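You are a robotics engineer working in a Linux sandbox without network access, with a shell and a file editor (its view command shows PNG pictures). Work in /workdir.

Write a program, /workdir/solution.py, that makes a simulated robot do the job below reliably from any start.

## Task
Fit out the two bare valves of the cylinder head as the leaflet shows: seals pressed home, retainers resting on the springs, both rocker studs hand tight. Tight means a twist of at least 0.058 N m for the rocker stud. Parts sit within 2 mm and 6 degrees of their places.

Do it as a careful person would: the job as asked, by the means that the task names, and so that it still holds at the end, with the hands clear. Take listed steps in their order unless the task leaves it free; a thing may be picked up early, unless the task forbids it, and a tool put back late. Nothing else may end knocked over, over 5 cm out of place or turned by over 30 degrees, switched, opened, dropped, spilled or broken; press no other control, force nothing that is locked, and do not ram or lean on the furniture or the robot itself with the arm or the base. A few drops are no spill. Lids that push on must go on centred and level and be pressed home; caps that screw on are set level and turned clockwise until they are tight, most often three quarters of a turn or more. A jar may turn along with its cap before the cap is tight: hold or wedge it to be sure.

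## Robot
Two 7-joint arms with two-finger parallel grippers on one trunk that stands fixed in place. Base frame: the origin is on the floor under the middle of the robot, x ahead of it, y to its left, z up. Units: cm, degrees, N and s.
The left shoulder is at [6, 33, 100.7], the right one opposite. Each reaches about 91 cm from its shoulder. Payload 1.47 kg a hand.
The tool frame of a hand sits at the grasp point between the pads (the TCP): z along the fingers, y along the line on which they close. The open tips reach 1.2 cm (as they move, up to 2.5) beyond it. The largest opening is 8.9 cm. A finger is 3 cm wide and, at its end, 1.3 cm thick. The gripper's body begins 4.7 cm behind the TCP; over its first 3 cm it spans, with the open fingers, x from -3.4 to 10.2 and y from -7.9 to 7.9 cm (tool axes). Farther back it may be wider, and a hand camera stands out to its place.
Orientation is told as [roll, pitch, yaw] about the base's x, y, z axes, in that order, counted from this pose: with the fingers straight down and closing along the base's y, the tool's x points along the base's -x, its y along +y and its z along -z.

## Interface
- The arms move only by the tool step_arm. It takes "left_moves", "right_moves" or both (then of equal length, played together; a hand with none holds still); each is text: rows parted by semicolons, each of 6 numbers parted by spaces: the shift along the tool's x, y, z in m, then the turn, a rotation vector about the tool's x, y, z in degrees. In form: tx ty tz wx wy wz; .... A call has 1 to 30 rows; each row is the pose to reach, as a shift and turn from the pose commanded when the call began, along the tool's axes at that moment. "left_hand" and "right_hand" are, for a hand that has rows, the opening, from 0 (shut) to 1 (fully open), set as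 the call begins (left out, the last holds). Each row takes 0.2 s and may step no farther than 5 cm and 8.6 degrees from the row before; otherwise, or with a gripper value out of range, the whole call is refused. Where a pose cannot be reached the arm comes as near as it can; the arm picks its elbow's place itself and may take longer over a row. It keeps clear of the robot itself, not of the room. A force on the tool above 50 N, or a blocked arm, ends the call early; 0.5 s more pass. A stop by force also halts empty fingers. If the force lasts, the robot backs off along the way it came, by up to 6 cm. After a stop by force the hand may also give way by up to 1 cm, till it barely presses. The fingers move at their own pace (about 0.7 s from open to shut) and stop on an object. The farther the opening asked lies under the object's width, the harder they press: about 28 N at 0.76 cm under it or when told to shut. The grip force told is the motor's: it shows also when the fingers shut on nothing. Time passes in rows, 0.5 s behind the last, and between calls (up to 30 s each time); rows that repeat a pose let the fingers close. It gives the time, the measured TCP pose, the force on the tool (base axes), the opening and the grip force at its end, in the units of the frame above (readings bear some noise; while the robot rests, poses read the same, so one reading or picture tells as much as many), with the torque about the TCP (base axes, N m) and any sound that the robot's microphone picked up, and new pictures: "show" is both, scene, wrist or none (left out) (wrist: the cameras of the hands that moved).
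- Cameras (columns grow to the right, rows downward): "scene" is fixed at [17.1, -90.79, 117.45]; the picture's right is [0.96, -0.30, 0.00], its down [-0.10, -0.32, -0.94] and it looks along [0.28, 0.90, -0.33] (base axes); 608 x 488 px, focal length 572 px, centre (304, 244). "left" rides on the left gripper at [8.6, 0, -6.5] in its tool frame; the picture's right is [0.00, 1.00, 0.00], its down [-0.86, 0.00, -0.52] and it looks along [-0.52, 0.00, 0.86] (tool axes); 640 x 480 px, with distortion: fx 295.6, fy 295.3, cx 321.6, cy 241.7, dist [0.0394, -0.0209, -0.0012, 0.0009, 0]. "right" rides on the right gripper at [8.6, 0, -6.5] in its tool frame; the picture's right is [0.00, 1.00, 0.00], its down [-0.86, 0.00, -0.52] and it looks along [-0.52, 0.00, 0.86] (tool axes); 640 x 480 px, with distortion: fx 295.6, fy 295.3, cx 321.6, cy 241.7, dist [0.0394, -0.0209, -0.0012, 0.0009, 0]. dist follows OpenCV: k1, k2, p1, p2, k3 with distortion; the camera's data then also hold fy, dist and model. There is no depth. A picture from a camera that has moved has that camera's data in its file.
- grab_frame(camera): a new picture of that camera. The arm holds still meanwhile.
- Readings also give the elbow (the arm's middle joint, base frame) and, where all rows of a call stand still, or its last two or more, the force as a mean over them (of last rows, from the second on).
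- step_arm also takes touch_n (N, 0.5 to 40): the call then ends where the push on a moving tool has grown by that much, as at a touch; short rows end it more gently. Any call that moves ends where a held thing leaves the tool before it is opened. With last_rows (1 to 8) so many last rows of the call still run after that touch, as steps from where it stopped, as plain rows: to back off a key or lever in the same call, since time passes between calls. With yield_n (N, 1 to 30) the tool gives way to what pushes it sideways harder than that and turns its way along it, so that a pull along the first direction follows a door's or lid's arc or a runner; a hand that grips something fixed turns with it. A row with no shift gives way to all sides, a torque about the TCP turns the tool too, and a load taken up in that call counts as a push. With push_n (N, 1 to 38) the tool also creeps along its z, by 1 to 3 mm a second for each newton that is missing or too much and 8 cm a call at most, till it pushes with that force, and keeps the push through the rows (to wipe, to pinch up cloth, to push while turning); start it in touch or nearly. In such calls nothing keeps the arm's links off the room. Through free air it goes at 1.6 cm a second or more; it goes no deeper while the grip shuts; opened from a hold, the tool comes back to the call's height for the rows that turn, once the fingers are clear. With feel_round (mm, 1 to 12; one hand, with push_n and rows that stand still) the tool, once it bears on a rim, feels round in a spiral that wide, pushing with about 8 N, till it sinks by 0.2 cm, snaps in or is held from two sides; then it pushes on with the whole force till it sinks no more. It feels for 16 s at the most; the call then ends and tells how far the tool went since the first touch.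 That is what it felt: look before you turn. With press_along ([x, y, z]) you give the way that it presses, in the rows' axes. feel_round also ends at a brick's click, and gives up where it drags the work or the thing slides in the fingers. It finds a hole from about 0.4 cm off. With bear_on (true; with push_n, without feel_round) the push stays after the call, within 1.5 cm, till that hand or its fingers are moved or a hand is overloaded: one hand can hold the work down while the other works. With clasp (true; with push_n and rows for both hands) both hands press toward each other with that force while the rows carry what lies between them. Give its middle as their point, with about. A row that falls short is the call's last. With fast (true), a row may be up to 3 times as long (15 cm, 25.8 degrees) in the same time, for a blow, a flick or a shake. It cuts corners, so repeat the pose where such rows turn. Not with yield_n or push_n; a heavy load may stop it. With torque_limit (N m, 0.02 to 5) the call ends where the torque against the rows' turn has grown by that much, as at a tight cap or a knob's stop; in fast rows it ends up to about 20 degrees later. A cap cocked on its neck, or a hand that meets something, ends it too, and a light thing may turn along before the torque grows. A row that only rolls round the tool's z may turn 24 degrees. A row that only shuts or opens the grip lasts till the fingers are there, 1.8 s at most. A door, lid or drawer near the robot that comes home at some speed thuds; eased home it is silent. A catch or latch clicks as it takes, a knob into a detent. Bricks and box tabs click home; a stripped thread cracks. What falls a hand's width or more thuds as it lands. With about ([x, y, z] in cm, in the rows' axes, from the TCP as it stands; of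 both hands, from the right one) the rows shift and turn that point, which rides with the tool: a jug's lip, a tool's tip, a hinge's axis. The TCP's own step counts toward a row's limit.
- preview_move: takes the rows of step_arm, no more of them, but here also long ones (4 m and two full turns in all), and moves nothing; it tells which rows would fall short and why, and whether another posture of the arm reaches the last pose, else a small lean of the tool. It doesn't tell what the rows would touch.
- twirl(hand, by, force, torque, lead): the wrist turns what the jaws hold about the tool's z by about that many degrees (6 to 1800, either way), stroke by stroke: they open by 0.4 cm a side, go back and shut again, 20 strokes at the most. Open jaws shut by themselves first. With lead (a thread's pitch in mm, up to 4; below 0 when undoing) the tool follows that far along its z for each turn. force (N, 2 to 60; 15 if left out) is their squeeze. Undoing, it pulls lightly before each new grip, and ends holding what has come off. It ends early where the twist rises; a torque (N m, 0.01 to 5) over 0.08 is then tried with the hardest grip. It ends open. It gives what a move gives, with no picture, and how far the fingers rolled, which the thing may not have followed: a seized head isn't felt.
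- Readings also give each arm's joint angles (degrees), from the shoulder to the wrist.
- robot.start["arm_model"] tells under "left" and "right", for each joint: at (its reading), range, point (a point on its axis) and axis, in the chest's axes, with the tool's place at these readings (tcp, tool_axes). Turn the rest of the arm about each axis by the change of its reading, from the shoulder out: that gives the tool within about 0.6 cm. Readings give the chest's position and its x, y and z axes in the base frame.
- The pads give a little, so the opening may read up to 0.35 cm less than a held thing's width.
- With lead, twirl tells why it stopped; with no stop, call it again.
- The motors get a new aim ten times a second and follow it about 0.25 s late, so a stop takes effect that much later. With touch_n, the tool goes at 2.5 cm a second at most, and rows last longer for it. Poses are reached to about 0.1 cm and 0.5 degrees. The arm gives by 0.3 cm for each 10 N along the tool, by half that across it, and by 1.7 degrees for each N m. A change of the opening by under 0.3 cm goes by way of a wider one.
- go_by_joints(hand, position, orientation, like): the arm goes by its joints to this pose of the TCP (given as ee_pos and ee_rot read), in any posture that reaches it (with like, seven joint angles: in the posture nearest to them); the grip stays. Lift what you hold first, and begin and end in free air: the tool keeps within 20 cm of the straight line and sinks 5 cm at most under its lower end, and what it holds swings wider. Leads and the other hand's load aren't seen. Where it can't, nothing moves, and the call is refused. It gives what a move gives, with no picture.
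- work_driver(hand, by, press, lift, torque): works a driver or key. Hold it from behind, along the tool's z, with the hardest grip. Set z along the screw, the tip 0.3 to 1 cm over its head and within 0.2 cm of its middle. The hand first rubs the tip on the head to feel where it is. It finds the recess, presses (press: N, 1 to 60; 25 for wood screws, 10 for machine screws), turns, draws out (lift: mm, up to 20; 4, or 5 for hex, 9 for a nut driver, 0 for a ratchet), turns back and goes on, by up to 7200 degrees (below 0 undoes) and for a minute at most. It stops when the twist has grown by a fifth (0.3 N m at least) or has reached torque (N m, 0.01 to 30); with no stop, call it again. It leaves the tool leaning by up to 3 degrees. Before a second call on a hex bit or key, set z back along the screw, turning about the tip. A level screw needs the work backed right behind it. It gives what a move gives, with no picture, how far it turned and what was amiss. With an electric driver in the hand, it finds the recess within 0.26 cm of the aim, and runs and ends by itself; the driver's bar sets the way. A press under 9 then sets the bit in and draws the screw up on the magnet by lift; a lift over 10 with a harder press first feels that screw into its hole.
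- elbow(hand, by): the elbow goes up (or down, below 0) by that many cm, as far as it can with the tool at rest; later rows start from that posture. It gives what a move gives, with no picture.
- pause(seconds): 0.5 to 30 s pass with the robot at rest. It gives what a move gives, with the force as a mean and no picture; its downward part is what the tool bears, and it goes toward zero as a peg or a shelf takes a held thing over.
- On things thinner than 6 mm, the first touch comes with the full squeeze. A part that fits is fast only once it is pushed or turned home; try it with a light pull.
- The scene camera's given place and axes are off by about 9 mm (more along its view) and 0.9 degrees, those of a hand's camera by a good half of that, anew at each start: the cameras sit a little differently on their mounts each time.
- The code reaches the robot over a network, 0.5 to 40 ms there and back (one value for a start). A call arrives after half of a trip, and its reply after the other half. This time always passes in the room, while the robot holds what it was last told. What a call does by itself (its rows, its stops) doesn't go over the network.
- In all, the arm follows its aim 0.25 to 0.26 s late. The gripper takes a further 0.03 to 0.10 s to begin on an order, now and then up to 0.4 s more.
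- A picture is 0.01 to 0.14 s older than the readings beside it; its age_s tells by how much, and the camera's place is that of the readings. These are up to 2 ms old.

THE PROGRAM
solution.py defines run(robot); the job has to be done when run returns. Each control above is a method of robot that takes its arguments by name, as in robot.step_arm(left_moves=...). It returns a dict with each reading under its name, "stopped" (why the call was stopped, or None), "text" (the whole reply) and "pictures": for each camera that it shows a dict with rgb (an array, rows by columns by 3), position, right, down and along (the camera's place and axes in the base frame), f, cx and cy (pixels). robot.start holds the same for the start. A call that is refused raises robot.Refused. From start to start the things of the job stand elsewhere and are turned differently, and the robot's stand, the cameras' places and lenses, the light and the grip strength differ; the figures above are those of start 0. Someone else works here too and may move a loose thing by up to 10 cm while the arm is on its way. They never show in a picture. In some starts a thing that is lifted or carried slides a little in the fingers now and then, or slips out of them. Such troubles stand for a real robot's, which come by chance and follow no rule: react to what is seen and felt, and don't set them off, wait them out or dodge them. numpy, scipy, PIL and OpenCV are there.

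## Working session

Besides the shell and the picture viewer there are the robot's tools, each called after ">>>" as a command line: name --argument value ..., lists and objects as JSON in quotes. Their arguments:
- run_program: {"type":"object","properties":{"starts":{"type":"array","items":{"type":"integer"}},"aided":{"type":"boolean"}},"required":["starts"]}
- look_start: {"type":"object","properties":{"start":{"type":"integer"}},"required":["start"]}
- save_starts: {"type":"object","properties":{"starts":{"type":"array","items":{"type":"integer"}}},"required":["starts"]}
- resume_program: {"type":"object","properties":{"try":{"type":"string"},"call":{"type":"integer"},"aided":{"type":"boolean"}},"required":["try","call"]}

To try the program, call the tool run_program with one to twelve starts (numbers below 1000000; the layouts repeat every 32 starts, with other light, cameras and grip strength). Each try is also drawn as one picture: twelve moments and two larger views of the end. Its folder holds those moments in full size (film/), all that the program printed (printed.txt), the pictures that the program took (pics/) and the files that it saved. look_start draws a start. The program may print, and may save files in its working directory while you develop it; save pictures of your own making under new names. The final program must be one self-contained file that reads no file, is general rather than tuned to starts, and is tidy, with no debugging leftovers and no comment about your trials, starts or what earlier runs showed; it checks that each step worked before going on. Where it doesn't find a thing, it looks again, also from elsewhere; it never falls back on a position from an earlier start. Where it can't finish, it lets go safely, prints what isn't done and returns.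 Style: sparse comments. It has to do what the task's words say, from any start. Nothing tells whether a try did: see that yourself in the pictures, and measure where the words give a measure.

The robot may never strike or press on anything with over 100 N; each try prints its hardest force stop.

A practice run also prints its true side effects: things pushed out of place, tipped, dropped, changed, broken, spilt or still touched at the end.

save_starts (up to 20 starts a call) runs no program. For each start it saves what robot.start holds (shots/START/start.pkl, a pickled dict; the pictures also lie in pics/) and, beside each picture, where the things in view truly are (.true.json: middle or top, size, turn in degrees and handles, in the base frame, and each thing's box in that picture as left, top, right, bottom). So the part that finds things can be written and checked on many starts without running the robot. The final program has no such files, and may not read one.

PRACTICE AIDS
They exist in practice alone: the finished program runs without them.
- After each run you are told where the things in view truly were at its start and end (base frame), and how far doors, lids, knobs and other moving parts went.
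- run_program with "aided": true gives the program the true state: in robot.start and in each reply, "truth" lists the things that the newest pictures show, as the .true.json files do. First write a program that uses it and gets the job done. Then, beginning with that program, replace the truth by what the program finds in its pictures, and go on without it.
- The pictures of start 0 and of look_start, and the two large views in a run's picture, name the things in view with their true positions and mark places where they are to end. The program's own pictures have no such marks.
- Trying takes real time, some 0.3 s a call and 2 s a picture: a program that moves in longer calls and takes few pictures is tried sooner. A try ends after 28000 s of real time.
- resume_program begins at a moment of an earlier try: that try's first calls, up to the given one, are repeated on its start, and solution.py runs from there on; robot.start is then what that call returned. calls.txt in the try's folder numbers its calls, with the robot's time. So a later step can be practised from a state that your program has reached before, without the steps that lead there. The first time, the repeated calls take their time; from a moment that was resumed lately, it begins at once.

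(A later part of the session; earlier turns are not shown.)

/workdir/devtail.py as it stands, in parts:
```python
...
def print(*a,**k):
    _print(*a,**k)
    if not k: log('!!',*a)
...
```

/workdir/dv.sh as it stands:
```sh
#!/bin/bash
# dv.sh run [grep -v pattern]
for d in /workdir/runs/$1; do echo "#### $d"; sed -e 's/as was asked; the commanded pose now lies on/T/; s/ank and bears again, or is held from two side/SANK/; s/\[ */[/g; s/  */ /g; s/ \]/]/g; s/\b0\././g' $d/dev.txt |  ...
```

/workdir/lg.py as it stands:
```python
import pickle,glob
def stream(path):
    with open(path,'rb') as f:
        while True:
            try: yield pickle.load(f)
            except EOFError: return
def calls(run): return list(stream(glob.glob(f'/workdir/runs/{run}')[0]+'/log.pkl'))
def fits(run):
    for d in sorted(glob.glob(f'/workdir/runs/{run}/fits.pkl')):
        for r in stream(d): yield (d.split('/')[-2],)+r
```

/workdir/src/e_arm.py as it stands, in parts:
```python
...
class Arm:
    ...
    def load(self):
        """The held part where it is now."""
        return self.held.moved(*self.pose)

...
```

```bash
cd /workdir; ./dv.sh '020_*' 'zzz' | cut -c1-150
```

```text
#### /workdir/runs/020_start14
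 14 38 survey [5, 4, 16, 15, 4, 3, 3, 2, 17, 13, 3, 1] [70.42 -8.95 84.22] shim1.41 seal1.05 seal1.05 seat1.21 seat1.05 late0.96 ring0.88 ring0.65 stu
 17 69 felt True 84.23 84.22
 18 70 plan == shim [-17. 26. -8.5] right b12 e-.4/-.1 c1.8(.2,.4,.9) t11 gap1.3 way2 
 22 90 pick shim h2 s1.45 d [-.01 .02 -.] at [-16.97 25.97 -8.56] l0.6 ERR [.03 -.03 .] l0
 24 94 pick off [-.02 .09 -.07] False
 25 96 grip 3.26/3.26 26.0 [.1, .0, .3]
 28 100 !! the shim slipped from the fingers
 42 134 survey [3, 4, 14, 12, 2, 4, 1, 1, 11, 11, 2, 2] [70.41 -8.98 84.23] seal1.04 seal1.03 seat1.23 seat1.21 late1.02 ring0.88 ring0.68 stud0.81 st
 42 134 !! there is no way to take the shim
 57 188 survey [6, 5, 16, 14, 3, 4, 3, 5, 13, 12, 5, 7] [70.43 -8.98 84.23] seal1.07 seal1.06 seat1.08 seat1.06 late0.97 ring0.93 ring0.67 stud0.79 st
 57 188 !! there is no way to take the shim
 72 249 survey [5, 6, 16, 18, 4, 4, 2, 3, 12, 16, 3, 5] [70.43 -8.98 84.23] seal1.03 seal1.00 seat1.23 seat1.19 late0.95 ring0.87 ring0.66 stud0.81 st
 72 249 !! there is no way to take the shim
 87 312 survey [3, 2, 16, 12, 3, 1, 3, 4, 14, 15, 4, 5] [70.44 -8.98 84.24] seal1.05 seal1.04 seat1.20 seat1.04 late0.96 ring0.88 ring0.65 stud0.81 st
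 87 312 !! there is no way to take the shim
 99 368 !! the left arm was held up: out of reach
102 376 survey [2, 4, 14, 11, 2, 4, 1, 1, 11, 2, 2] [70.44 -8.99 84.24] seal1.05 seal1.00 seat1.24 seat1.22 late1.00 ring0.86 ring0.68 stud0.83 stud0.
105 408 !! not done: fit the shim, fit the guide plate, fit the left seat, fit the right seat, fit the left stud, fit the right stud, screw in the lef
105 408 end real 571 cpu 187
#### /workdir/runs/020_start3
 14 39 survey [3, 4, 14, 15, 4, 3, 2, 2, 17, 12, 3, 1] [60.53 1.02 84.18] shim1.34 seal1.04 seal1.01 seat1.24 seat1.12 late0.98 ring0.92 ring0.88 stud
 17 71 felt True 84.18 84.18
 18 72 plan == shim [-17. 26. -8.6] left b0 e-.4/.0 c1.0(.0,.3,.7) t0 gap1.3 way2 
 20 77 pick shim h1 s1.46 d [.02 -.03 .] at [-16.99 26. -8.66] l2.4 ERR [.01 . -.1] l0
 23 81 pick off [.06 .06 -.02] False
 24 83 grip 3.29/3.26 27.6 [-.3, -.4, .7]
 27 88 held shim h7 s1.15 d [-.06 .02 .02] at [-.01 7.96 6.39] l0.2 ERR [-.01 -.04 -.04] l3
 28 90 low [.04 .06 5.66] [-.4, .2, -.9] T [.1 .05 5.74] l4
 29 92 low [.01 -.05 1.59] T [-.7, .9, -.3] T [.1 -.05 1.74] l4
 30 100 low [-.1 .02 .51] SANK [.1, .6, 1.1] T [-.1 .05 .64] l3
 32 102 placed shim h7 s1.30 d [-.01 .01 -.02] at [-.01 7.97 -.02] l0.1 ERR [-.01 -.03 -.06] l0
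 32 102 plan == guide plate [-16.9 -23.2 -8.2] left b6 e0.6/1.6 c0.6(.1,.3,.2) t6 gap1.3 way2 
 34 108 pick guide plate h4 s0.74 d [-.07 .01 .] at [-17.34 -23.19 -8.47] l0.4 ERR [-.05 .01 -.07] l0
 37 113 pick off [-.05 .05 .09] False
 38 114 grip 6.59/6.52 28.7 [.0, -.4, -.5]
 41 120 held guide plate h3 s0.55 d [.03 .03 .02] at [4.5 5.5 3.5] l0.7 ERR [.01 -. -.11] l1
 42 122 low [.07 .05 .8] [-.2, .5, -.7] T [.1 .12 .9] l0
 43 123 low [.1 .1 -.13] T [.4, .0, .4] T [.1 .12 .] l0
 44 124 low [.05 .16 .25] [-.3, .2, -1.1] T [-. .12 .3] l0
 45 125 low [.1 .08 -.09] T [.2, -.3, .7] T [.1 .12 .] l0
 46 126 low [.03 -.05 .21] [-.4, -.6, -.9] T [. .02 .3] l0
 47 127 low [.07 . -.14] T [.1, .1, .4] T [.1 .02 -.] l1
 49 129 placed guide plate h7 s0.66 d [.1 -.06 -.01] at [4.7 5.53 2.19] l0.1 ERR [-. -.08 -.01] l0
 49 129 plan == seat [-17. 16.6 -8.3] left b0 e0.3/.0 c1.9(1.1,.2,.5) t0 gap1.3 way2 
 51 134 pick seat h2 s1.22 d [.01 .07 .01] at [-17. 16.69 -8.65] l3.1 ERR [.02 .08 -.06] l0
 53 138 pick off [.08 -.07 -.04] False
 54 138 grip 2.14/2.02 27.3 [-.3, -.8, 1.8]
 57 144 held seat h4 s1.21 d [-.04 .02 .03] at [-. 8.06 6.24] l1.0 ERR [-.1 -.04 -.07] l1
 58 145 low [-.05 .06 5.57] [-.2, .8, .0] T [.1 .14 5.66] l2
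 59 148 low [-.09 .04 1.37] T [-.3, .5, .4] T [. .04 1.46] l1
 60 151 low [-.01 .08 -.09] SANK [.0, -1.0, -.3] T [-. .05 -.04] l0
 62 153 placed seat h4 s1.24 d [.04 . -.05] at [.04 7.96 .1] l1.1 ERR [.04 -.04 -.01] l0
 62 153 plan == seat [-17. 21.2 -8.3] left b0 e0.3/.0 c1.9(1.1,.2,.6) t0 gap1.3 way2 
 64 158 pick seat h2 s1.21 d [.03 .03 .01] at [-17. 21.25 -8.65] l1.9 ERR [.01 .04 -.07] l0
 67 163 pick off [.03 -.03 -.06] False
 68 165 grip 2.10/2.02 27.5 [1.0, -1.2, 2.1]
 71 170 held seat h6 s1.21 d [-.09 .07 -.01] at [-.2 3.32 6.29] l1.1 ERR [-. .02 -.02] l2
 72 171 low [-.01 -.03 5.8] [-.3, -.1, -.2] T [-. -.02 5.91] l1
 73 174 low [-.03 -.13 1.6] T [-.3, .9, .2] T [-. -.11 1.71] l0
 74 177 low [-.03 -.04 -.09] SANK [-.7, .8, .9] T [. -.02 .01] l0
 76 179 placed seat h6 s1.29 d [.03 -.02 -.05] at [.02 3.19 -.05] l0.8 ERR [.03 -.01 -.06] l0
 76 179 plan == stud [-10.4 -26.9 -8.3] right b12 e4.5/-.1 c1.4(.2,.2,.7) t11 gap1.3 way2 
 80 194 pick stud h4 s0.76 d [-.04 -.02 .] at [-10.46 -26.99 -11.18] l0.6 ERR [-.04 .04 .04] l0
 83 199 pick off [-.08 -. .03] False
 84 200 grip .96/.86 27.9 [.1, .2, .0]
 87 207 held stud h6 s0.74 d [.01 -.03 .] at [4.63 7.81 3.53] l0.2 ERR [.02 .01 -.04] l1
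 89 209 low [-.01 -.04 .9] [.1, .1, -.7] T [-.01 -.04 .93] l1
 90 210 low [-.04 .01 -.06] T [.7, -.1, .6] T [-.01 .06 .03] l0
 91 214 low [.02 .03 -.04] SANK [.1, -.5, -.3] T [.02 .09 .03] l0
 93 216 placed stud h6 s0.35 d [-.06 .11 .42] at [4.99 7.95 2.61] l9.1 ERR [-.06 .06 .39] l0
 93 216 plan == stud [4.5 8.1 5.5] left b0 e4.5/.0 c0.4(.0,.0,.0) t9 gap1.3 way2 
 96 223 pick stud h5 s0.29 d [.14 -.2 -.] at [4.77 7.9 2.57] l1.9 ERR [.08 -.14 .39] l0
 96 223 !! the stud is not where it was
111 259 survey [2, 2, 10, 9, 2, 1, 2, 4, 14, 11, 2, 4] [60.52 1.03 84.18] seal1.04 seal1.04 ring0.93 ring0.93 stud0.77 stud0.56 iner0.54 iner0.53
111 259 plan == stud [-24.5 9.7 -10.4] right b-32 e1.0/-.6 c5.5(1.5,2.6,1.3) t64 gap1.3 way2 
113 292 pick stud h4 s0.95 d [-.03 -. -.] at [-21.69 9.73 -9.94] l98.5 ERR [.02 -. .02] l96
115 297 pick off [.01 .08 .02] False
116 298 grip 1.99/1.84 27.4 [-.1, -.7, .1]
119 306 !! the right arm was held up: out of reach
123 316 held stud h1 s0.47 d [-.07 .05 .09] at [-24.08 -15.86 -9.12] l0.4 ERR [. -.07 -.09] l2
124 318 put down [.07 .07 -.01] T [-. .19 .08] l2
139 353 survey [3, 6, 12, 13, 4, 7, 3, 2, 13, 15, 5, 7] [60.52 1.03 84.18] seal1.06 seal1.03 ring0.99 ring0.93 stud0.90 iner0.51 iner0.51 stud0.60
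139 353 plan == stud [-23.9 -15.9 -8.3] left b0 e4.5/.0 c0.0(.0,.0,.0) t0 gap1.3 way2 
141 384 pick stud h3 s0.81 d [.06 -.04 -.] at [-23.89 -15.97 -11.18] l0.4 ERR [.02 -.05 .05] l0
143 388 pick off [-.1 -.07 -.02] False
144 389 grip .97/.86 28.0 [-.8, .7, .4]
146 394 !! the left arm was held up: out of reach
148 398 !! the left arm was held up: out of reach
151 403 held stud h3 s0.75 d [.13 .29 .04] at [-23.92 -15.76 -9.22] l0.2 ERR [.08 .13 -.39] l5
152 406 put down [-.05 -.04 -.31] T [-.1 -.19 .08] l5
155 411 !! not done: fit the left stud, fit the right stud, screw in the left stud, screw in the right stud, tighten the left stud, tighten the right 
155 411 end real 522 cpu 114
#### /workdir/runs/020_start8
 14 40 survey [3, 3, 15, 14, 3, 2, 4, 2, 15, 12, 3, 1] [55.5 -3.96 84.12] shim1.45 seal1.05 seal1.04 seat1.22 seat1.15 late0.91 ring0.99 ring0.70 stud
 17 73 felt True 84.22 84.12
 18 74 plan == shim [-17. 26. -8.6] left b0 e-.4/.0 c1.1(.0,.4,.7) t1 gap1.3 way2 
 20 79 pick shim h1 s1.48 d [-.01 .02 .] at [-16.96 25.99 -8.63] l1.2 ERR [.04 -.01 -.06] l0
 22 83 pick off [.03 -.08 .03] False
 23 85 grip 3.22/3.26 27.2 [-.5, -.2, -.3]
 26 91 held shim h7 s1.17 d [. -.01 -.01] at [-.15 8.02 6.29] l1.1 ERR [-.05 -.08 -.04] l1
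 27 93 low [.04 -.01 5.71] [.3, .1, .6] T [.1 .04 5.74] l0
 28 96 low [.06 -.02 1.] T [-.1, .0, .2] T [.1 -.06 1.04] l2
 30 98 placed shim h6 s1.31 d [-.02 -.03 -.04] at [-.02 7.93 -.04] l1.1 ERR [-.02 .03 -.07] l0
 30 98 plan == guide plate [-16.9 -24. -8.2] left b6 e0.6/1.6 c0.7(.1,.4,.2) t6 gap1.3 way2 
 32 102 pick guide plate h3 s0.78 d [-.01 .03 -.] at [-17.29 -23.96 -8.46] l0.1 ERR [.01 .05 -.06] l0
 36 108 pick off [.06 .13 -.1] False
 37 109 grip 6.62/6.52 27.1 [.2, -.5, .8]
 40 116 held guide plate h3 s0.88 d [-.1 -. .03] at [4.59 5.51 3.59] l0.3 ERR [-.01 .01 -.01] l0
 43 119 low [.02 -.06 .81] [.1, .2, -.3] T [.1 -.09 .89] l0
 44 120 low [.08 -.03 -.04] T [-.1, .8, .4] T [.1 -.09 -.] l0
 46 122 placed guide plate h6 s0.57 d [.17 -.05 -.] at [4.77 5.53 2.2] l0.1 ERR [.07 .05 -.] l0
 46 122 plan == guide plate [5.2 5.5 2.5] left b0 e0.5/1.5 c0.3(.0,.1,.1) t0 gap1.3 way2 
 48 124 pick guide plate h7 s0.58 d [. .01 -.01] at [4.77 5.53 2.19] l0.1 ERR [.07 .05 -.01] l0
 50 128 pick off [-.06 .05 .06] False
 51 129 grip 6.58/6.52 27.7 [-.3, -.6, .5]
 53 132 !! the guide plate slipped from the fingers
 67 165 survey [1, 2, 12, 12, 2, 2, 3, 1, 12, 14, 3, 2] [55.48 -3.97 84.18] seal1.04 seal1.04 seat1.25 seat1.23 ring1.01 ring0.75 stud0.89 stud0.76 in
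 67 165 !! no guide plate is in sight
 82 223 survey [6, 4, 12, 14, 5, 2, 6, 6, 15, 16, 4, 3] [55.48 -3.99 84.19] seal1.05 seal1.04 seat1.15 seat1.14 ring1.00 ring0.70 stud0.81 stud0.80 in
 82 223 !! no guide plate is in sight
 97 282 survey [3, 4, 10, 16, 4, 4, 4, 5, 16, 17, 5, 6] [55.48 -3.98 84.2] seal1.05 seal1.03 seat1.25 seat1.20 ring0.98 ring0.73 stud0.84 stud0.83 ine
 97 282 !! no guide plate is in sight
112 346 survey [3, 3, 15, 14, 3, 2, 3, 3, 15, 11, 3, 2] [55.48 -3.99 84.21] seal1.05 seal1.05 seat1.21 seat1.13 ring0.99 ring0.71 stud0.89 stud0.82 in
112 346 !! no guide plate is in sight
127 410 survey [1, 1, 13, 12, 2, 2, 3, 1, 12, 14, 3, 2] [55.48 -3.98 84.21] seal1.05 seal1.02 seat1.22 seat1.18 ring1.00 ring0.65 stud0.88 stud0.72 in
130 447 !! not done: fit the guide plate, fit the left seat, fit the right seat, fit the left stud, fit the right stud, screw in the left stud, screw 
130 447 end real 604 cpu 189
```

```bash
cd /workdir; cat src/d_see.py; ls runs/020_start8/pics | head -50 | tr '\n' ' '
```

```text
# ---------------------------------------------------------------- finding parts

EDGE, COLOURED, PLAIN = range(3)


def ramp(value, low, high):
    return np.clip((value - low) / (high - low), 0, 1)


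def sample(image, pixels):
    flat = pixels.astype(np.float32).reshape(-1, pixels.shape[-2], 2)
    return cv2.remap(image, flat, None, cv2.INTER_LINEAR).reshape(pixels.shape[:-1] + image.shape[2:])


def finger_points(gap, across=(-1.5, -0.75, 0, 0.75, 1.5), heights=(0, 0.5, 1, 1.5, 2.2, 3, 3.8, 4.6, 5.4, 6.2)):
    """Points on both fingers, in the tool's frame."""
    return np.array([(x * (1 - 0.05 * h * out), side * (gap / 2 + out * (0.63 + 0.45 * h)), tip_reach(gap) - h)
                     for side in (-1, 1) for x in across for h in heights for out in (0, 1)])


class Sight:
    """What a view shows of edges and of the parts' colours."""

    BLURS = (0, 1.2, 2.5)
    WOOD = np.array([(x, y, TABLE) for x in (-26, -24, -22, -11.5) for y in range(-36, 37, 3)], float)
    RACK = np.array([(x, y, RACK_TOP) for x in (-19.2, -14.8) for y in range(-19, 29, 2)], float)
    DECK = np.array([(x, y, 0) for x in (-3.6, 2.5, 7.8) for y in range(-21, 22, 3)], float)

    def __init__(self, view):
        self.view = view
        self.free = np.ones(view.rgb.shape[:2], np.float32)
        corners = view.tool[0] + finger_points(view.gap, (-1.6, 1.6), (-0.1, 3, 6.2, 8)) @ view.tool[1].T
        for finger in np.split(view.project(corners), 2):
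            cv2.fillConvexPoly(self.free, cv2.convexHull(np.int32(finger)), 0)
        self.free[:2] = self.free[-55:] = self.free[:, [0, 1, -2, -1]] = 0
        red, green, blue = cv2.split(np.log(cv2.GaussianBlur(view.rgb.astype(np.float32), (0, 0), 0.7) + 12))
        light, warmth, redness = (red + green + blue) / 3, red - blue, red - green

        slopes = [cv2.Scharr(c, -1, 1, 0) / 32 + 1j * cv2.Scharr(c, -1, 0, 1) / 32
                  for c in (light, cv2.GaussianBlur(warmth, (0, 0), 0.5) * 1.3)]
        strength = np.sqrt(sum(np.abs(s) ** 2 for s in slopes)) + 1e-6
        field = sum(s * s for s in slopes) / strength / (cv2.dilate(strength, np.ones((5, 5))) + 0.025)
        self.edges = self.levels(np.dstack([field.real, field.imag]).astype(np.float32), 0.35)

        wood, rack, deck = (view.project(p[self.shows(p + 0.1 * Z)]) for p in (self.WOOD, self.RACK, self.DECK))
        casts = [sample(warmth, p) - own for p, own in ((wood, 0.24), (rack, 0), (deck, -0.05)) if len(p)]
        warmth = cv2.GaussianBlur(warmth, (0, 0), 0.6) - (np.median(np.concatenate(casts)) if casts else 0)
        shade = (np.median(sample(light, rack)) if len(rack) > 7 else np.percentile(light, 90)) - light
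        blue, red = ramp(-warmth, 0.25, 0.55), ramp(redness, 0.3, 0.5)
        pale = ramp(-warmth, -0.17, -0.07) * (1 - blue)
        steel = pale * ramp(shade, 0.05, 0.3)
        self.colours = {name: self.levels(np.uint8(255 * image)) for name, image in dict(
            blue=blue, red=red, brass=ramp(warmth, 0.33, 0.52) * (1 - red), pale=pale, steel=steel,
            black=(steel + ramp(shade, 0.8, 1.3) * (1 - blue)) / 2).items()}

    def levels(self, image, gain=0.0):
        return [cv2.addWeighted(cv2.GaussianBlur(image, (0, 0), blur), 1 + gain * blur, image, 0, 0) if blur else image
                for blur in self.BLURS]

    def shows(self, points, parts=()):
        """Which points lie in the picture, hidden neither by a finger nor by the room or the parts."""
        view = self.view
        pixels = view.project(points)
        shown = sample(self.free, pixels) > 0.5
        in_tool = (points - view.tool[0]) @ view.tool[1]
        shown |= (np.abs(in_tool[:, 1]) < view.gap / 2 + 0.1) & (np.abs(pixels - view.centre) < view.centre - [4, 58]).all(1)
        shown &= (points - view.eye) @ view.axes[:, 2] > 3
        steps = np.array([0.4, 0.8, 1.2, 1.7, 2.3, 3, 3.7, 4.5, 5.5, 6.5, 7.5, 9, 11, 14])[:, None, None]
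        way = view.eye - points[shown]
        shown[shown] = (clearance(points[shown] + np.minimum(steps, 0.7 * norm(way)[:, None]) * unit(way), parts) > 0).all(0)
        return shown

    def model(self, part, others):
        """The part's visible edges and colour probes, with their pixels and how these follow its pose."""
        view, shape = self.view, part.shape
        eye = part.local(view.eye)

        def clear(points, steps):
            return (shape.distance(points + steps[:, None, None] * unit(eye - points)) > -0.012).all(0)

        ahead = np.r_[np.arange(0.06, 1, 0.1), np.arange(1.1, 4.6, 0.22)]
        edges, steps = shape.edges(eye)
        points = np.concatenate([edges, shape.faces, shape.around])
        kinds = np.r_[np.full(len(edges), EDGE), np.where(shape.plain, PLAIN, COLOURED), np.full(len(shape.around), PLAIN)]
        keep = clear(points, ahead)
        keep[-len(shape.around):] &= clear(shape.around, -ahead)
        whole = np.bincount(kinds[keep], minlength=3) + 1e-6
        keep[keep] = self.shows(part.place(points[keep]), others)
        share = keep[kinds == EDGE].sum() / whole[EDGE]
        if share < 0.25:
            return None
        world, kinds = part.place(points[keep]), kinds[keep]
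        pixels = view.project(world)
        moves = [*np.eye(3), *[np.cross(axis, world - part.middle) for axis in np.eye(3)]]
        slopes = np.stack([view.project(world + 0.01 * move) - pixels for move in moves]) / 0.01
        along = (view.project(part.place((edges + 0.01 * steps)[keep[:len(edges)]])) - pixels[kinds == EDGE]) @ [100, 100j]
        normals = -along ** 2 / (np.abs(along) + 1e-9)
        tones = np.where(kinds == PLAIN, -1 / whole[PLAIN], 1 / whole[COLOURED])[kinds != EDGE]
        length = np.abs(along).sum()
        return pixels, slopes, np.c_[normals.real, normals.imag], tones * length / share, length

    def rate(self, shape, model, changes, level):
        """Sums of the edges' and of the colour's support for each change of the pose."""
        pixels, slopes, normals, tones, _ = model
        pixels = pixels + np.tensordot(changes, slopes, 1)
        edges = (sample(self.edges[level], pixels[:, :len(normals)]) * normals).sum((1, 2))
        colour = sample(self.colours[shape.colour][level], pixels[:, len(normals):]) @ tones / 255 if len(tones) else 0 * edges
        return np.array([edges, colour])


def fit(part, sights, play, others=(), basis=np.eye(3), colour=0.6, stages=4):
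    """The pose near the part's that the sights support best.

    The play is how far it may shift (cm) and turn (degrees) along and about the axes of the basis.
    """
    play = np.array(play) * ([1] * 3 + [np.pi / 180] * 3)
    scale = np.kron(np.eye(2), basis.T) * play[:, None]
    random = np.random.default_rng(0)
    gone, spread = np.zeros(6), np.eye(6)
    part = Part(part.shape, part.position, part.axes)
    for stage in range(stages + 1):
        models = [(sight, model) for sight in sights if (model := sight.model(part, others))]
        if not models:
            return part
        length = sum(model[4] for _, model in models)

        def rate(changes, level):
            return sum(sight.rate(part.shape, model, changes @ scale, level) for sight, model in models) / length

        if stage == stages:
            part.edge_score, tone = rate(np.zeros((1, 6)), 0)[:, 0]
            part.score = part.edge_score + colour * tone
            return part
        mean = np.zeros(6)
        for _ in range(3):
            tries = mean + random.standard_normal((160, 6)) @ np.linalg.cholesky(spread + 1e-5 * np.eye(6)).T
            blur = np.mean([np.tensordot((tries[:20] - mean) @ scale, m[1][:, ::5], 1).std() for _, m in models])
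            edges, colours = rate(tries, 0 if stage == stages - 1 else np.searchsorted([1.2, 3], blur))
            best = tries[np.argsort(0.008 * ((tries + gone) ** 2).sum(1) - edges - colour * colours)[:16]]
            spread = 0.25 * spread + 0.75 * (best - mean).T @ (best - mean) / 16
            mean = best.mean(0)
        gone, change = gone + mean, mean @ scale
        part = Part.around(part.shape, part.middle + change[:3], turn(change[3:]) @ part.axes)


def ground(x, y):
    """The height of the table, the rack or the deck."""
    return np.select([(np.abs(x - RACK_X) < 2.8) & (beyond(y, -27.6, 29) < 0), (x > -4.6) & (np.abs(y) < 24)],
                     [RACK_TOP, 0], TABLE)


def resting(shape, x, y, lean=0, heading=0):
    """A part on the ground there, leaning so much toward the heading."""
    lean += 6 * (shape is STUD and lean == 90)
    part = Part.around(shape, np.array([x, y, 0.0]), about(Z, heading) @ about(Y, lean))
    part.position[2] += ground(x, y) - part.place(shape.rims[0])[:, 2].min() + 0.3 * (shape is PLATE)
    return part


def guesses(shape, x, y):
    """Ways in which a part may rest there, each with its play: the plain ones, and those that need a prop."""
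    def ways(leans, step, play, lift=0):
        parts = [resting(shape, x, y, lean, heading) for lean in leans for heading in range(0, 360, step)]
        return [(Part(shape, part.position + lift * Z, part.axes), play) for part in parts]

    if shape is PLATE:
        return ways([0], 30, (0.8, 0.8, 0.2, 2, 2, 14), 1.2 * (ground(x, y) == RACK_TOP)), []
    if shape.height < 1:
        return ([way for lift in (0, 0.85) for way in ways([0], 360, (0.35, 0.35, 0.2, 1, 1, 0), lift)],
                ways([20], 60, (0.35, 0.35, 0.25, 10, 10, 0)))
    standing = ways([0, 180] if shape is SEAL else [0], 360, (0.4, 0.4, 0.05, 1, 1, 0))
    if shape is SEAL:
        return standing + ways([90], 45, (0.3, 0.3, 0.05, 1, 1, 22)), ways([60], 45, (0.3, 0.3, 0.15, 15, 15, 22))
    lying = ways([90], 30, (0.7, 0.7, 0.05, 1, 1, 14))
    return standing + lying[:6 if shape is SPRING else 12], []


def best_pose(shape, x, y, sights, others):
    """The part of this shape that the sights show best near the place."""
    spots = np.r_[ring(1, 0.8, 6)[0], ring(0.7, 1.7, 6)[0]] + [x, y, ground(x, y)]
    sights = [sight for sight in sights if sight.shows(spots).mean() > 0.3]
    sights = sorted(sights, key=lambda sight: norm(sight.view.eye - [x, y, TABLE]))[:5]
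    fits = []
    for ways, doubt in zip(guesses(shape, x, y), (0, 0.03)):
        tries = [(fit(guess, sights[:3], play, others, stages=1), play) for guess, play in ways]
        for part, play in sorted(tries, key=lambda tried: -tried[0].score)[:3]:
            fits.append(fit(part, sights, np.multiply(play, 0.6), others))
            fits[-1].score -= doubt + max(0, fits[-1].sunk(others) - 0.25)
    return max(fits, key=lambda part: part.score)


class Search:
    """Looks for parts in several sights at once, either on the table and the rack or on the head's deck."""

    def __init__(self, sights, deck=False):
        self.sights = sights
        self.x, self.y = np.meshgrid(np.arange(*(-5, 9) if deck else (-28, 3), 0.25), np.arange(-44, 47, 0.25), indexing="ij")
        floor = ground(self.x, self.y)
        roomy = (floor == RACK_TOP) | (room_distance(np.dstack([self.x, self.y, floor + 0.6])) > 0.3)
        self.zone = roomy & ((floor == 0) == deck)
        self.layers = [self.layer(height) for height in (0.9, 1.6)]

    def layer(self, height):
        """Maps of the colours and of the edges at a height over the ground, as a mean of the sights."""
        points = np.dstack([self.x, self.y, ground(self.x, self.y) + height])
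        coarse = points[::4, ::4] + [0.4, 0.4, 0]
        maps, total = {}, 0.1
        for sight in self.sights:
            shown = sight.shows(coarse.reshape(-1, 3)).reshape(coarse.shape[:2]).repeat(4, 0).repeat(4, 1)
            share, pixels = shown * self.zone * (20 / norm(points - sight.view.eye)) ** 2, sight.view.project(points)
            heading = unit(sight.view.project(points + 0.1 * X) - pixels) @ [1, 1j]
            seen = {name: sample(levels[0], pixels) / 255 for name, levels in sight.colours.items()}
            seen["edges"] = sample(sight.edges[1], pixels) @ [1, -1j] * heading ** 2
            maps = {name: maps.get(name, 0) + share * values for name, values in seen.items()}
            total = total + share
        return {name: values / total * (total > 0.15) for name, values in maps.items()}

    def peaks(self, shape, taken, count):
        """Likely places: more of the part's colour lies there than round them, or a disc's rim."""
        votes, size = 0, 4 * min(shape.radius, 3)
        offsets = np.arange(-9, 10)[:, None] + 1j * np.arange(-9, 10) + 1e-6
        rim = np.exp(-(np.abs(offsets) - size) ** 2) * (np.abs(offsets) / offsets) ** 2
        for maps in self.layers:
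            colour = maps[shape.colour]
            level = cv2.GaussianBlur(colour, (0, 0), 0.55 * size) - 0.9 * cv2.GaussianBlur(colour, (0, 0), 1.5 * size)
            if shape.height < 1:
                level += 2 * (cv2.filter2D(maps["edges"].real, -1, rim.real)
                              - cv2.filter2D(maps["edges"].imag, -1, rim.imag)) / np.abs(rim).sum()
            votes = np.maximum(votes, level * self.zone)
        for part in taken:
            points = np.dstack([self.x, self.y, np.full_like(self.x, part.middle[2])])
            votes[(part.distance(points) < 0.5 * shape.radius) | (norm(points - part.middle) < 1.2)] = 0
        for _ in range(count):
            k = np.unravel_index(votes.argmax(), votes.shape)
            if votes[k] < 0.05:
                return
            yield self.x[k], self.y[k]
            votes[np.hypot(self.x - self.x[k], self.y - self.y[k]) < 1 + shape.radius] = 0

    def find(self, shape, count, taken):
        """Up to so many parts of the shape, apart from those already taken."""
        found = []
        for x, y in self.peaks(shape, taken, count + 5):
            if sum(part.score > 1.3 * shape.sure for part in found) >= count:
                break
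            if all(norm(part.middle[:2] - [x, y]) > shape.radius + 1 for part in found if part.score > shape.sure):
                found.append(best_pose(shape, x, y, self.sights, taken))
        found = sorted((part for part in found if part.score > shape.sure), key=lambda part: -part.score)
        return [part for k, part in enumerate(found)
                if all(norm(part.middle - other.middle) > 1.5 * shape.radius for other in found[:k])][:count]


000_left.json 000_left.png 000_right.json 000_right.png 000_scene.json 000_scene.png 003_right.json 003_right.png 004_right.json 004_right.png 006_right.json 006_right.png 007_right.json 007_right.png 009_right.json 009_right.png 010_right.json 010_right.png 013_left.json 013_left.png 014_left.json 014_left.png 016_left.json 016_left.png 017_left.json 017_left.png 019_left.json 019_left.png 020_left.json 020_left.png 028_left.json 028_left.png 037_left.json 037_left.png 042_left.json 042_left.png 044_left.json 044_left.png 055_left.json 055_left.png 062_left.json 062_left.png 064_left.json 064_left.png 072_left.json 072_left.png 074_left.json 074_left.png 075_left.json 075_left.png 
```

```bash
cd /workdir; cat src/b_view.py
```

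```text
# ---------------------------------------------------------------- cameras

def dark_spots(rgb):
    """Centres and radii, in pixels, of the dark ellipses on an even ground."""
    grey = cv2.cvtColor(rgb, cv2.COLOR_RGB2GRAY).astype(np.float32)
    ground = cv2.morphologyEx(cv2.GaussianBlur(grey, (0, 0), 1), cv2.MORPH_CLOSE, np.ones((41, 41)))
    dark = (grey + 3 < 0.5 * (ground + 3)).astype(np.uint8)
    spots = []
    for outline in cv2.findContours(dark, cv2.RETR_LIST, cv2.CHAIN_APPROX_NONE)[0]:
        area = cv2.contourArea(outline)
        if not 8 <= len(outline) <= 160 or area < 6:
            continue
        (x, y), (w, h), slant = cv2.fitEllipse(outline)
        if not 0.88 < area / (np.pi * w * h / 4 + 1e-9) < 1.1 or min(w, h) < 0.3 * max(w, h):
            continue
        r, x0, y0 = int(max(w, h) / 2 + 5), round(x), round(y)
        if not (r <= x0 < grey.shape[1] - r and r <= y0 < grey.shape[0] - r):
            continue
        rows, cols = np.mgrid[y0 - r:y0 + r + 1, x0 - r:x0 + r + 1]
        patch = grey[rows, cols]
        q = (cols - x + 1j * (rows - y)) * np.exp(-1j * np.radians(slant))
        core, edge, rim = ((q.real / (w / 2 + k)) ** 2 + (q.imag / (h / 2 + k)) ** 2 < 1
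                           for k in (-0.2 * min(w, h), 2.2, 4))
        if not core.any():
            continue
        ring = patch[rim & ~edge]
        low, high = np.median(patch[core]), np.median(ring)
        if low >= 0.55 * high or np.percentile(ring, 5) < 0.6 * high:
            continue
        weight = np.clip((0.8 * high + 0.2 * low - patch) / (0.6 * (high - low)), 0, 1) * edge
        spots.append((np.average(cols, weights=weight), np.average(rows, weights=weight), max(w, h) / 2 + 0.5))
    return np.array(spots).reshape(-1, 3)


class View:
    """A hand camera's picture, with the places of the camera and of the tool."""

    def __init__(self, reply, side, reading):
        picture = reply["pictures"][side]
        self.side, self.rgb, self.gap = side, np.asarray(picture["rgb"]), reply[side + "_finger_gap"]
        self.focal = np.array([picture["f"], picture.get("fy", picture["f"])])
        self.centre = np.array([picture["cx"], picture["cy"]])
        self.dist = np.array(picture.get("dist", np.zeros(5)), float)
        self.eye = np.array(picture["position"], float)
        self.axes = np.array([picture["right"], picture["down"], picture["along"]], float).T
        self.reading = self.tool = reading
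        self.spots = dark_spots(self.rgb)

    def project(self, points):
        q = (points - self.eye) @ self.axes
        depth = np.maximum(q[..., 2], 0.1)
        x, y = q[..., 0] / depth, q[..., 1] / depth
        r = np.minimum(x * x + y * y, 2.2)
        k1, k2, p1, p2, _ = self.dist
        k = 1 + k1 * r + k2 * r * r
        return np.stack([x * k + 2 * p1 * x * y + p2 * (r + 2 * x * x),
                         y * k + p1 * (r + 2 * y * y) + 2 * p2 * x * y], -1) * self.focal + self.centre

    def rays(self, pixels):
        flat = ((np.reshape(pixels, (-1, 1, 2)) - self.centre) / self.focal).astype(float)
        flat = cv2.undistortPoints(flat, np.eye(3), self.dist)[:, 0]
        return unit(np.c_[flat, np.ones(len(flat))] @ self.axes.T)

    def on_level(self, pixels, height):
        rays = self.rays(pixels)
        return self.eye + rays * ((height - self.eye[2]) / np.minimum(rays[:, 2], -1e-3))[:, None]

    def spot_size(self, points, radius):
        return radius * self.focal[0] / np.maximum((points - self.eye) @ self.axes[:, 2], 0.1)


def find_head(view):
    """Lets the dark spots vote for the head's place: (votes, x, y, z, yaw) in the base frame."""
    best = (0,)
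    if len(view.spots) < 6:
        return best
    for height in np.arange(78.0, 91.0, 2.0):
        seen, holes = [], []
        for hole in HOLES:
            points = view.on_level(view.spots[:, :2], height + hole[2])
            fits = np.abs(np.log(view.spots[:, 2] / view.spot_size(points, hole[3]))) < 0.5
            seen += list(points[fits, :2])
            holes += [hole[:2]] * fits.sum()
        for yaw in np.radians(np.arange(-21, 22, 1.5)) if seen else ():
            origins = np.array(seen) - np.array(holes) @ turn(Z * yaw)[:2, :2].T
            weights = np.exp(-norm(origins[:, None] - origins) ** 2 / 0.9)
            votes = weights.sum(1)
            k = votes.argmax()
            if votes[k] > best[0]:
                best = (votes[k], *(weights[k] @ origins / votes[k]), height, yaw)
    return best


class Calibration:
    """Kalman filter for the head's place and for how each camera sits on its hand."""

    JITTER = np.array([0.045] * 3 + [0.001] * 3)

    def __init__(self, head, views):
        self.state = np.r_[head, np.zeros(12)]
        self.spread = np.diag(np.square([1.5, 1.5, 2.5, 0.04] + ([0.5] * 3 + [0.01] * 3) * 2))
        self.mounts = {v.side: ((v.eye - v.reading[0]) @ v.reading[1], v.reading[1].T @ v.axes) for v in views}

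    def to_head(self, position, axes=np.eye(3), state=None):
        state = self.state if state is None else state
        back = turn(-Z * state[3])
        return back @ (position - state[:3]), back @ axes

    def mount(self, side, state=None):
        error = (self.state if state is None else state)[4 + 6 * SIDES.index(side):][:6]
        position, axes = self.mounts[side]
        return position + error[:3], axes @ turn(error[3:])

    def felt_height(self, height):
        gain = self.spread[2] / (self.spread[2, 2] + 0.04 ** 2)
        self.state, self.spread = self.state + gain * (height - self.state[2]), self.spread - np.outer(gain, self.spread[2])

    def pose(self, view, state):
        position, axes = self.to_head(*view.reading, state)
        position, axes = position + state[16:19], turn(state[19:]) @ axes
        offset, lens = self.mount(view.side, state)
        view.tool, view.eye, view.axes = (position, axes), position + axes @ offset, axes @ lens

    def place(self, view, learn=True):
        """Sets the view's pose by the holes that it shows, and tells how many they are."""
        def predict(state):
            self.pose(view, state)
            return view.project(HOLES[:, :3])

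        prior = np.r_[self.state, np.zeros(6)]
        spread = np.diag(np.r_[np.zeros(16), self.JITTER ** 2])
        spread[:16, :16] = self.spread
        state, pairs = prior, []
        for _ in range(4 if len(view.spots) else 0):
            slopes = np.stack([predict(state + d) - predict(state - d) for d in np.eye(22) * 1e-4], -1) / 2e-4
            misses = view.spots[:, :2] - predict(state)[:, None] - (slopes @ (prior - state))[:, None]
            sizes = view.spots[:, 2] / view.spot_size(HOLES[:, :3], HOLES[:, 3])[:, None]
            pairs, change, after = self.associate(misses, np.abs(np.log(sizes)) < 0.4, slopes, spread)
            state = prior + change
        if len(pairs) < (3 if np.trace(self.spread) > 0.5 else 2):
            state = prior
        elif learn and len(pairs) > 3:
            self.state, self.spread = state[:16], after[:16, :16]
        self.pose(view, state)
        return len(pairs)

    @staticmethod
    def associate(misses, allowed, slopes, spread):
        """The largest set of hole and spot pairs that agree, grown from each likely first pair."""
        def distances(change, spread):
            inverse = np.linalg.inv(slopes @ spread @ slopes.transpose(0, 2, 1) + 0.06 * np.eye(2))
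            rest = misses - (slopes @ change)[:, None]
            return np.where(allowed, np.einsum("hsi,hij,hsj->hs", rest, inverse, rest), np.inf), rest, inverse

        best = ([], np.zeros(22), spread)
        first = distances(best[1], spread)[0]
        for seed in np.argsort(first, axis=None)[:12]:
            pairs, change, now = [], np.zeros(22), spread
            hole, spot = np.unravel_index(seed, first.shape)
            if (hole, spot) in best[0]:
                continue
            while True:
                far, rest, inverse = distances(change, now)
                if pairs:
                    far[[h for h, _ in pairs]] = np.inf
                    hole, spot = np.unravel_index(far.argmin(), far.shape)
                if far[hole, spot] > 14:
                    break
                gain = now @ slopes[hole].T @ inverse[hole]
                change, now = change + gain @ rest[hole, spot], now - gain @ slopes[hole] @ now
                pairs.append((hole, spot))
            if len(pairs) > len(best[0]):
                best = (pairs, change, (now + now.T) / 2)
        return best
```

```bash
cd /workdir; python3 - <<'E'
from lg import *
import numpy as np, cv2
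ims=[]
for r,k in (('020_start8',1),('020_start14',1)):
    S=list(stream(f'runs/{r}/surveys.pkl'))
    v=S[k][1]
    print(len(v),[x['holes'] for x in v])
    ims.append(np.hstack([v[i]['rgb'][40:400,60:580] for i in (2,3,9)]))
cv2.imwrite('v/a.png',cv2.cvtColor(np.vstack(ims),cv2.COLOR_RGB2BGR))
for r,ns in (('020_start3',(117,118,119,145,146,147,148)),('020_start14',(27,28,98,99))):
  for n,name,kw,o in calls(r):
    if n in ns:
        side='left' if 'left_moves' in kw else 'right'
        print(n,name,len(kw[side+'_moves'].split(';')),side,o.get(side+'_ee_pos'),o.get(side+'_ee_rot'),o.get(side+'_joint angles'),str(o.get('stopped'))[:200], o['text'][:250] if name!='step_arm' else [l for l in o['text'].split('\n') if not l.startswith(('left','right','t:','chest'))][:2])
E
```

```text
12 [1, 2, 12, 12, 2, 2, 3, 1, 12, 14, 3, 2]
12 [3, 4, 14, 12, 2, 4, 1, 1, 11, 11, 2, 2]
117 step_arm 3 right [35.6, 10.57, 81.78] [2.4, 66.4, -177.5] [102.3, 30.6, -28.3, 125.1, -82.4, 51.1, 147.8] None []
118 step_arm 21 right [58.14, 10.21, 95.08] [24.8, -28.9, -64.7] [61.6, 33.7, -16.7, 83.1, -31.9, 54.7, -56.4] None []
119 step_arm 5 right [63.65, 10.03, 95.21] [1.0, -33.2, -30.5] [50.9, 47.0, -9.3, 58.6, -27.1, 67.3, -95.7] None []
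145 step_arm 4 left [36.71, -14.75, 86.04] [0.4, 0.6, 60.2] [30.9, 28.4, 30.5, 101.4, -16.4, 54.8, -51.7] None []
146 step_arm 13 left [65.25, 8.51, 98.82] [-1.1, 1.2, 120.1] [13.7, 35.0, 14.1, 66.2, -8.5, 78.4, -33.0] None []
147 step_arm 1 left [65.28, 8.52, 98.82] [-1.0, 0.9, 120.1] [13.7, 35.2, 14.1, 65.9, -8.5, 78.6, -33.0] None []
148 step_arm 14 left [36.25, -14.38, 82.85] [0.6, -0.3, 59.7] [31.8, 30.6, 29.4, 103.8, -18.7, 51.1, -50.5] None []
27 step_arm 8 right [70.07, -1.06, 94.96] [-0.1, 12.4, -139.6] [48.4, 50.8, -44.2, 58.9, 39.6, 70.8, -30.8] None []
28 step_arm 2 right [70.39, -1.41, 92.61] [0.1, 12.1, -140.0] [49.8, 52.5, -46.2, 61.1, 42.1, 68.8, -32.0] stopped in row 2 (right hand): the held thing left the tool; the commanded pose is now the measured one ['stopped in row 2 (right hand): the held thing left the tool; the commanded pose is now the measured one']
98 step_arm 6 left [45.37, 0.05, 89.76] [0.2, 12.4, -90.1] [172.7, -33.4, -117.6, 101.9, -37.9, 76.3, 157.3] None []
99 step_arm 7 left [52.79, -1.28, 91.61] [4.1, 22.1, -109.3] [175.2, -66.1, -90.9, 84.4, -81.2, 108.3, 146.9] None []
```

View /workdir/v/a.png

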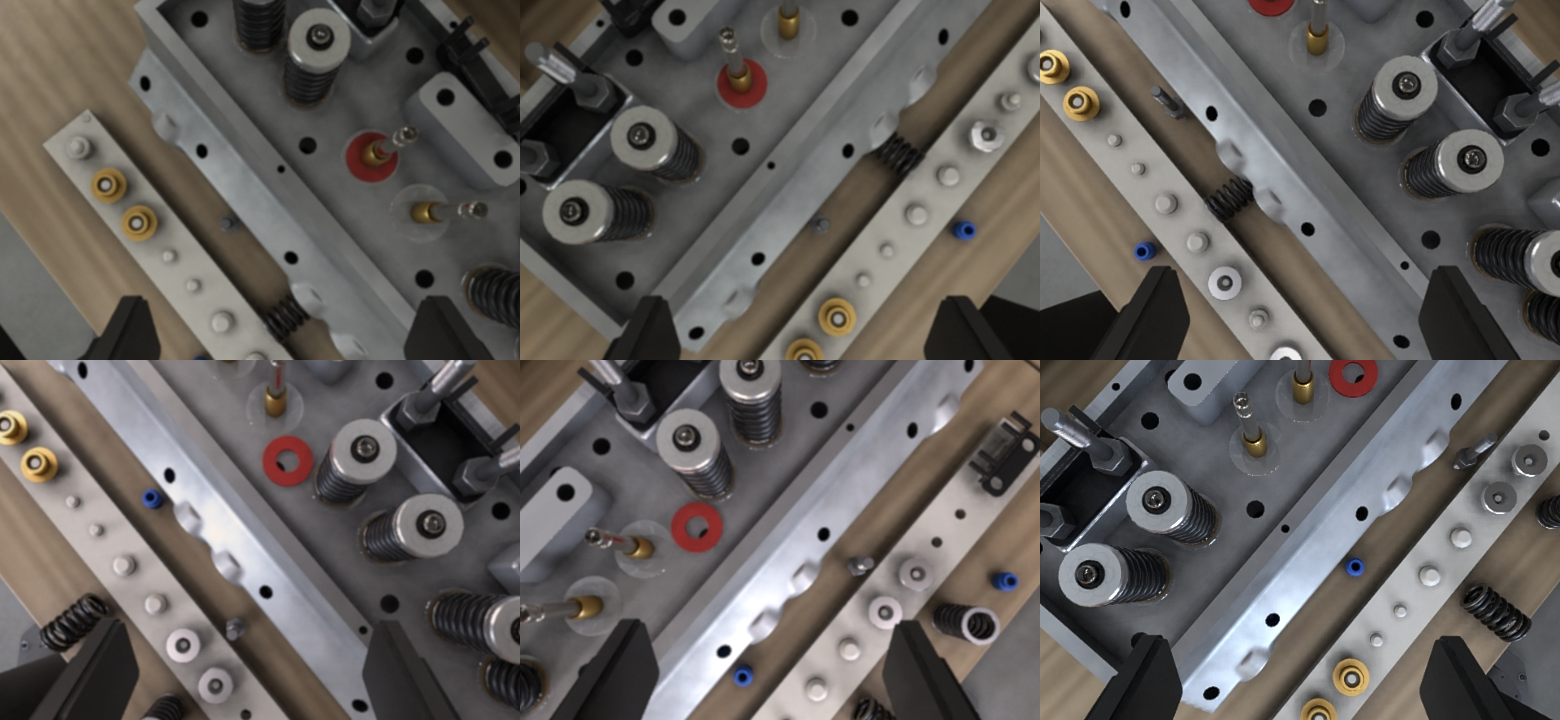

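```bash
cd /workdir; python3 - <<'E'
from lg import *
import numpy as np, pickle
st=pickle.load(open('shots/0/start.pkl','rb')) if glob.glob('shots/0/start.pkl') else None
if st: print(st['arm_model']['left']['range'], st['arm_model']['left']['axis'][:3], st['arm_model']['left']['point'][:3])
for r in ('020_start14','015_start10'):
  print(r)
  for side in ('left','right'):
    out=[]
    for n,name,kw,o in calls(r):
        if side+'_moves' in kw and name=='step_arm' and len(kw[side+'_moves'].split(';'))>3 and (r[2]=='0' and kw.get('show') or r[2]=='5' and n%9==0):
            out.append('%d:%d,%d,%d'%(n,*o[side+'_joint angles'][:3]))
    print(side,' '.join(out))
E
```

```text
Traceback (most recent call last):
  File "<stdin>", line 4, in <module>
KeyError: 'arm_model'
```

```bash
cd /workdir; python3 - <<'E'
from lg import *
import numpy as np, pickle
st=next(stream('runs/020_start14/states.pkl'))[7]
print(st['left']['range'], np.round(st['left']['axis'][:3],2).tolist(), st['left']['point'][:3], st['left']['at'])
for r in ('020_start14','015_start10'):
  print(r)
  for side in ('left','right'):
    out=[]
    for n,name,kw,o in calls(r):
        if side+'_moves' in kw and name=='step_arm' and len(kw[side+'_moves'].split(';'))>3 and (r[2]=='0' and kw.get('show') or r[2]=='5' and n%9==0):
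            out.append('%d:%d,%d,%d'%(n,*o[side+'_joint angles'][:3]))
    print(side,' '.join(out))
E
```

```text
[[-175.0, 175.0], [-116.0, 118.0], [-175.0, 175.0], [-3.0, 181.0], [-175.0, 175.0], [-95.0, 178.0], [-175.0, 175.0]] [[0.0, 0.0, -1.0], [0.92, 0.4, 0.0], [0.2, -0.47, -0.86]] [[6.0, 33.0, 0.0], [6.0, 33.0, 0.0], [0.02, 46.72, 25.19]] [66.45, -30.72, -25.97, 114.12, -12.99, 93.88, -137.15]
020_start14
left 9:51,24,-13 10:38,3,-18 11:42,16,-17 12:72,58,-55 13:89,40,-60 14:107,20,-86 37:77,-3,-55 38:81,24,-42 39:70,45,-40 40:22,11,2 41:18,0,-2 42:34,16,4 45:37,32,5 46:21,9,3 47:29,21,0 48:69,51,-39 49:71,42,-39 50:77,13,-50 67:78,-1,-54 68:78,28,-43 69:65,48,-39 70:31,11,-7 71:27,0,-10 72:41,18,-3 76:27,4,-7 77:33,15,-7 78:68,55,-45 79:82,35,-49 80:91,7,-67 97:107,-13,-82 98:172,-33,-117 99:175,-66,-90 100:131,-89,-77 101:119,-87,-73 102:154,-80,-80
right 2:52,7,-29 3:36,-1,-39 4:44,10,-38 5:85,48,-71 6:104,36,-85 7:98,29,-101 22:73,50,-40 30:75,11,-47 31:64,-6,-61 32:64,13,-53 33:92,66,-83 34:107,58,-91 35:100,52,-100 52:83,39,-96 53:100,47,-92 54:83,55,-79 55:41,13,-43 56:38,3,-48 57:56,7,-40 61:45,-5,-45 62:51,9,-43 63:84,47,-71 64:105,36,-87 65:105,29,-106 82:100,25,-102 83:104,33,-84 84:84,45,-69 85:38,9,-31 86:33,-1,-36 87:44,6,-21 91:37,-2,-34 92:39,7,-26 93:85,46,-65 94:106,30,-79 95:110,24,-104
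015_start10
left 9:32,30,13 387:76,4,-54
right 54:80,43,-53 126:28,55,-26 144:45,60,-48 171:21,54,-10 189:42,58,-38 216:19,54,-6 243:4,54,13 261:40,57,-33 288:2,54,16 306:40,57,-32 333:0,54,20 378:18,21,15 396:-2,46,38
```

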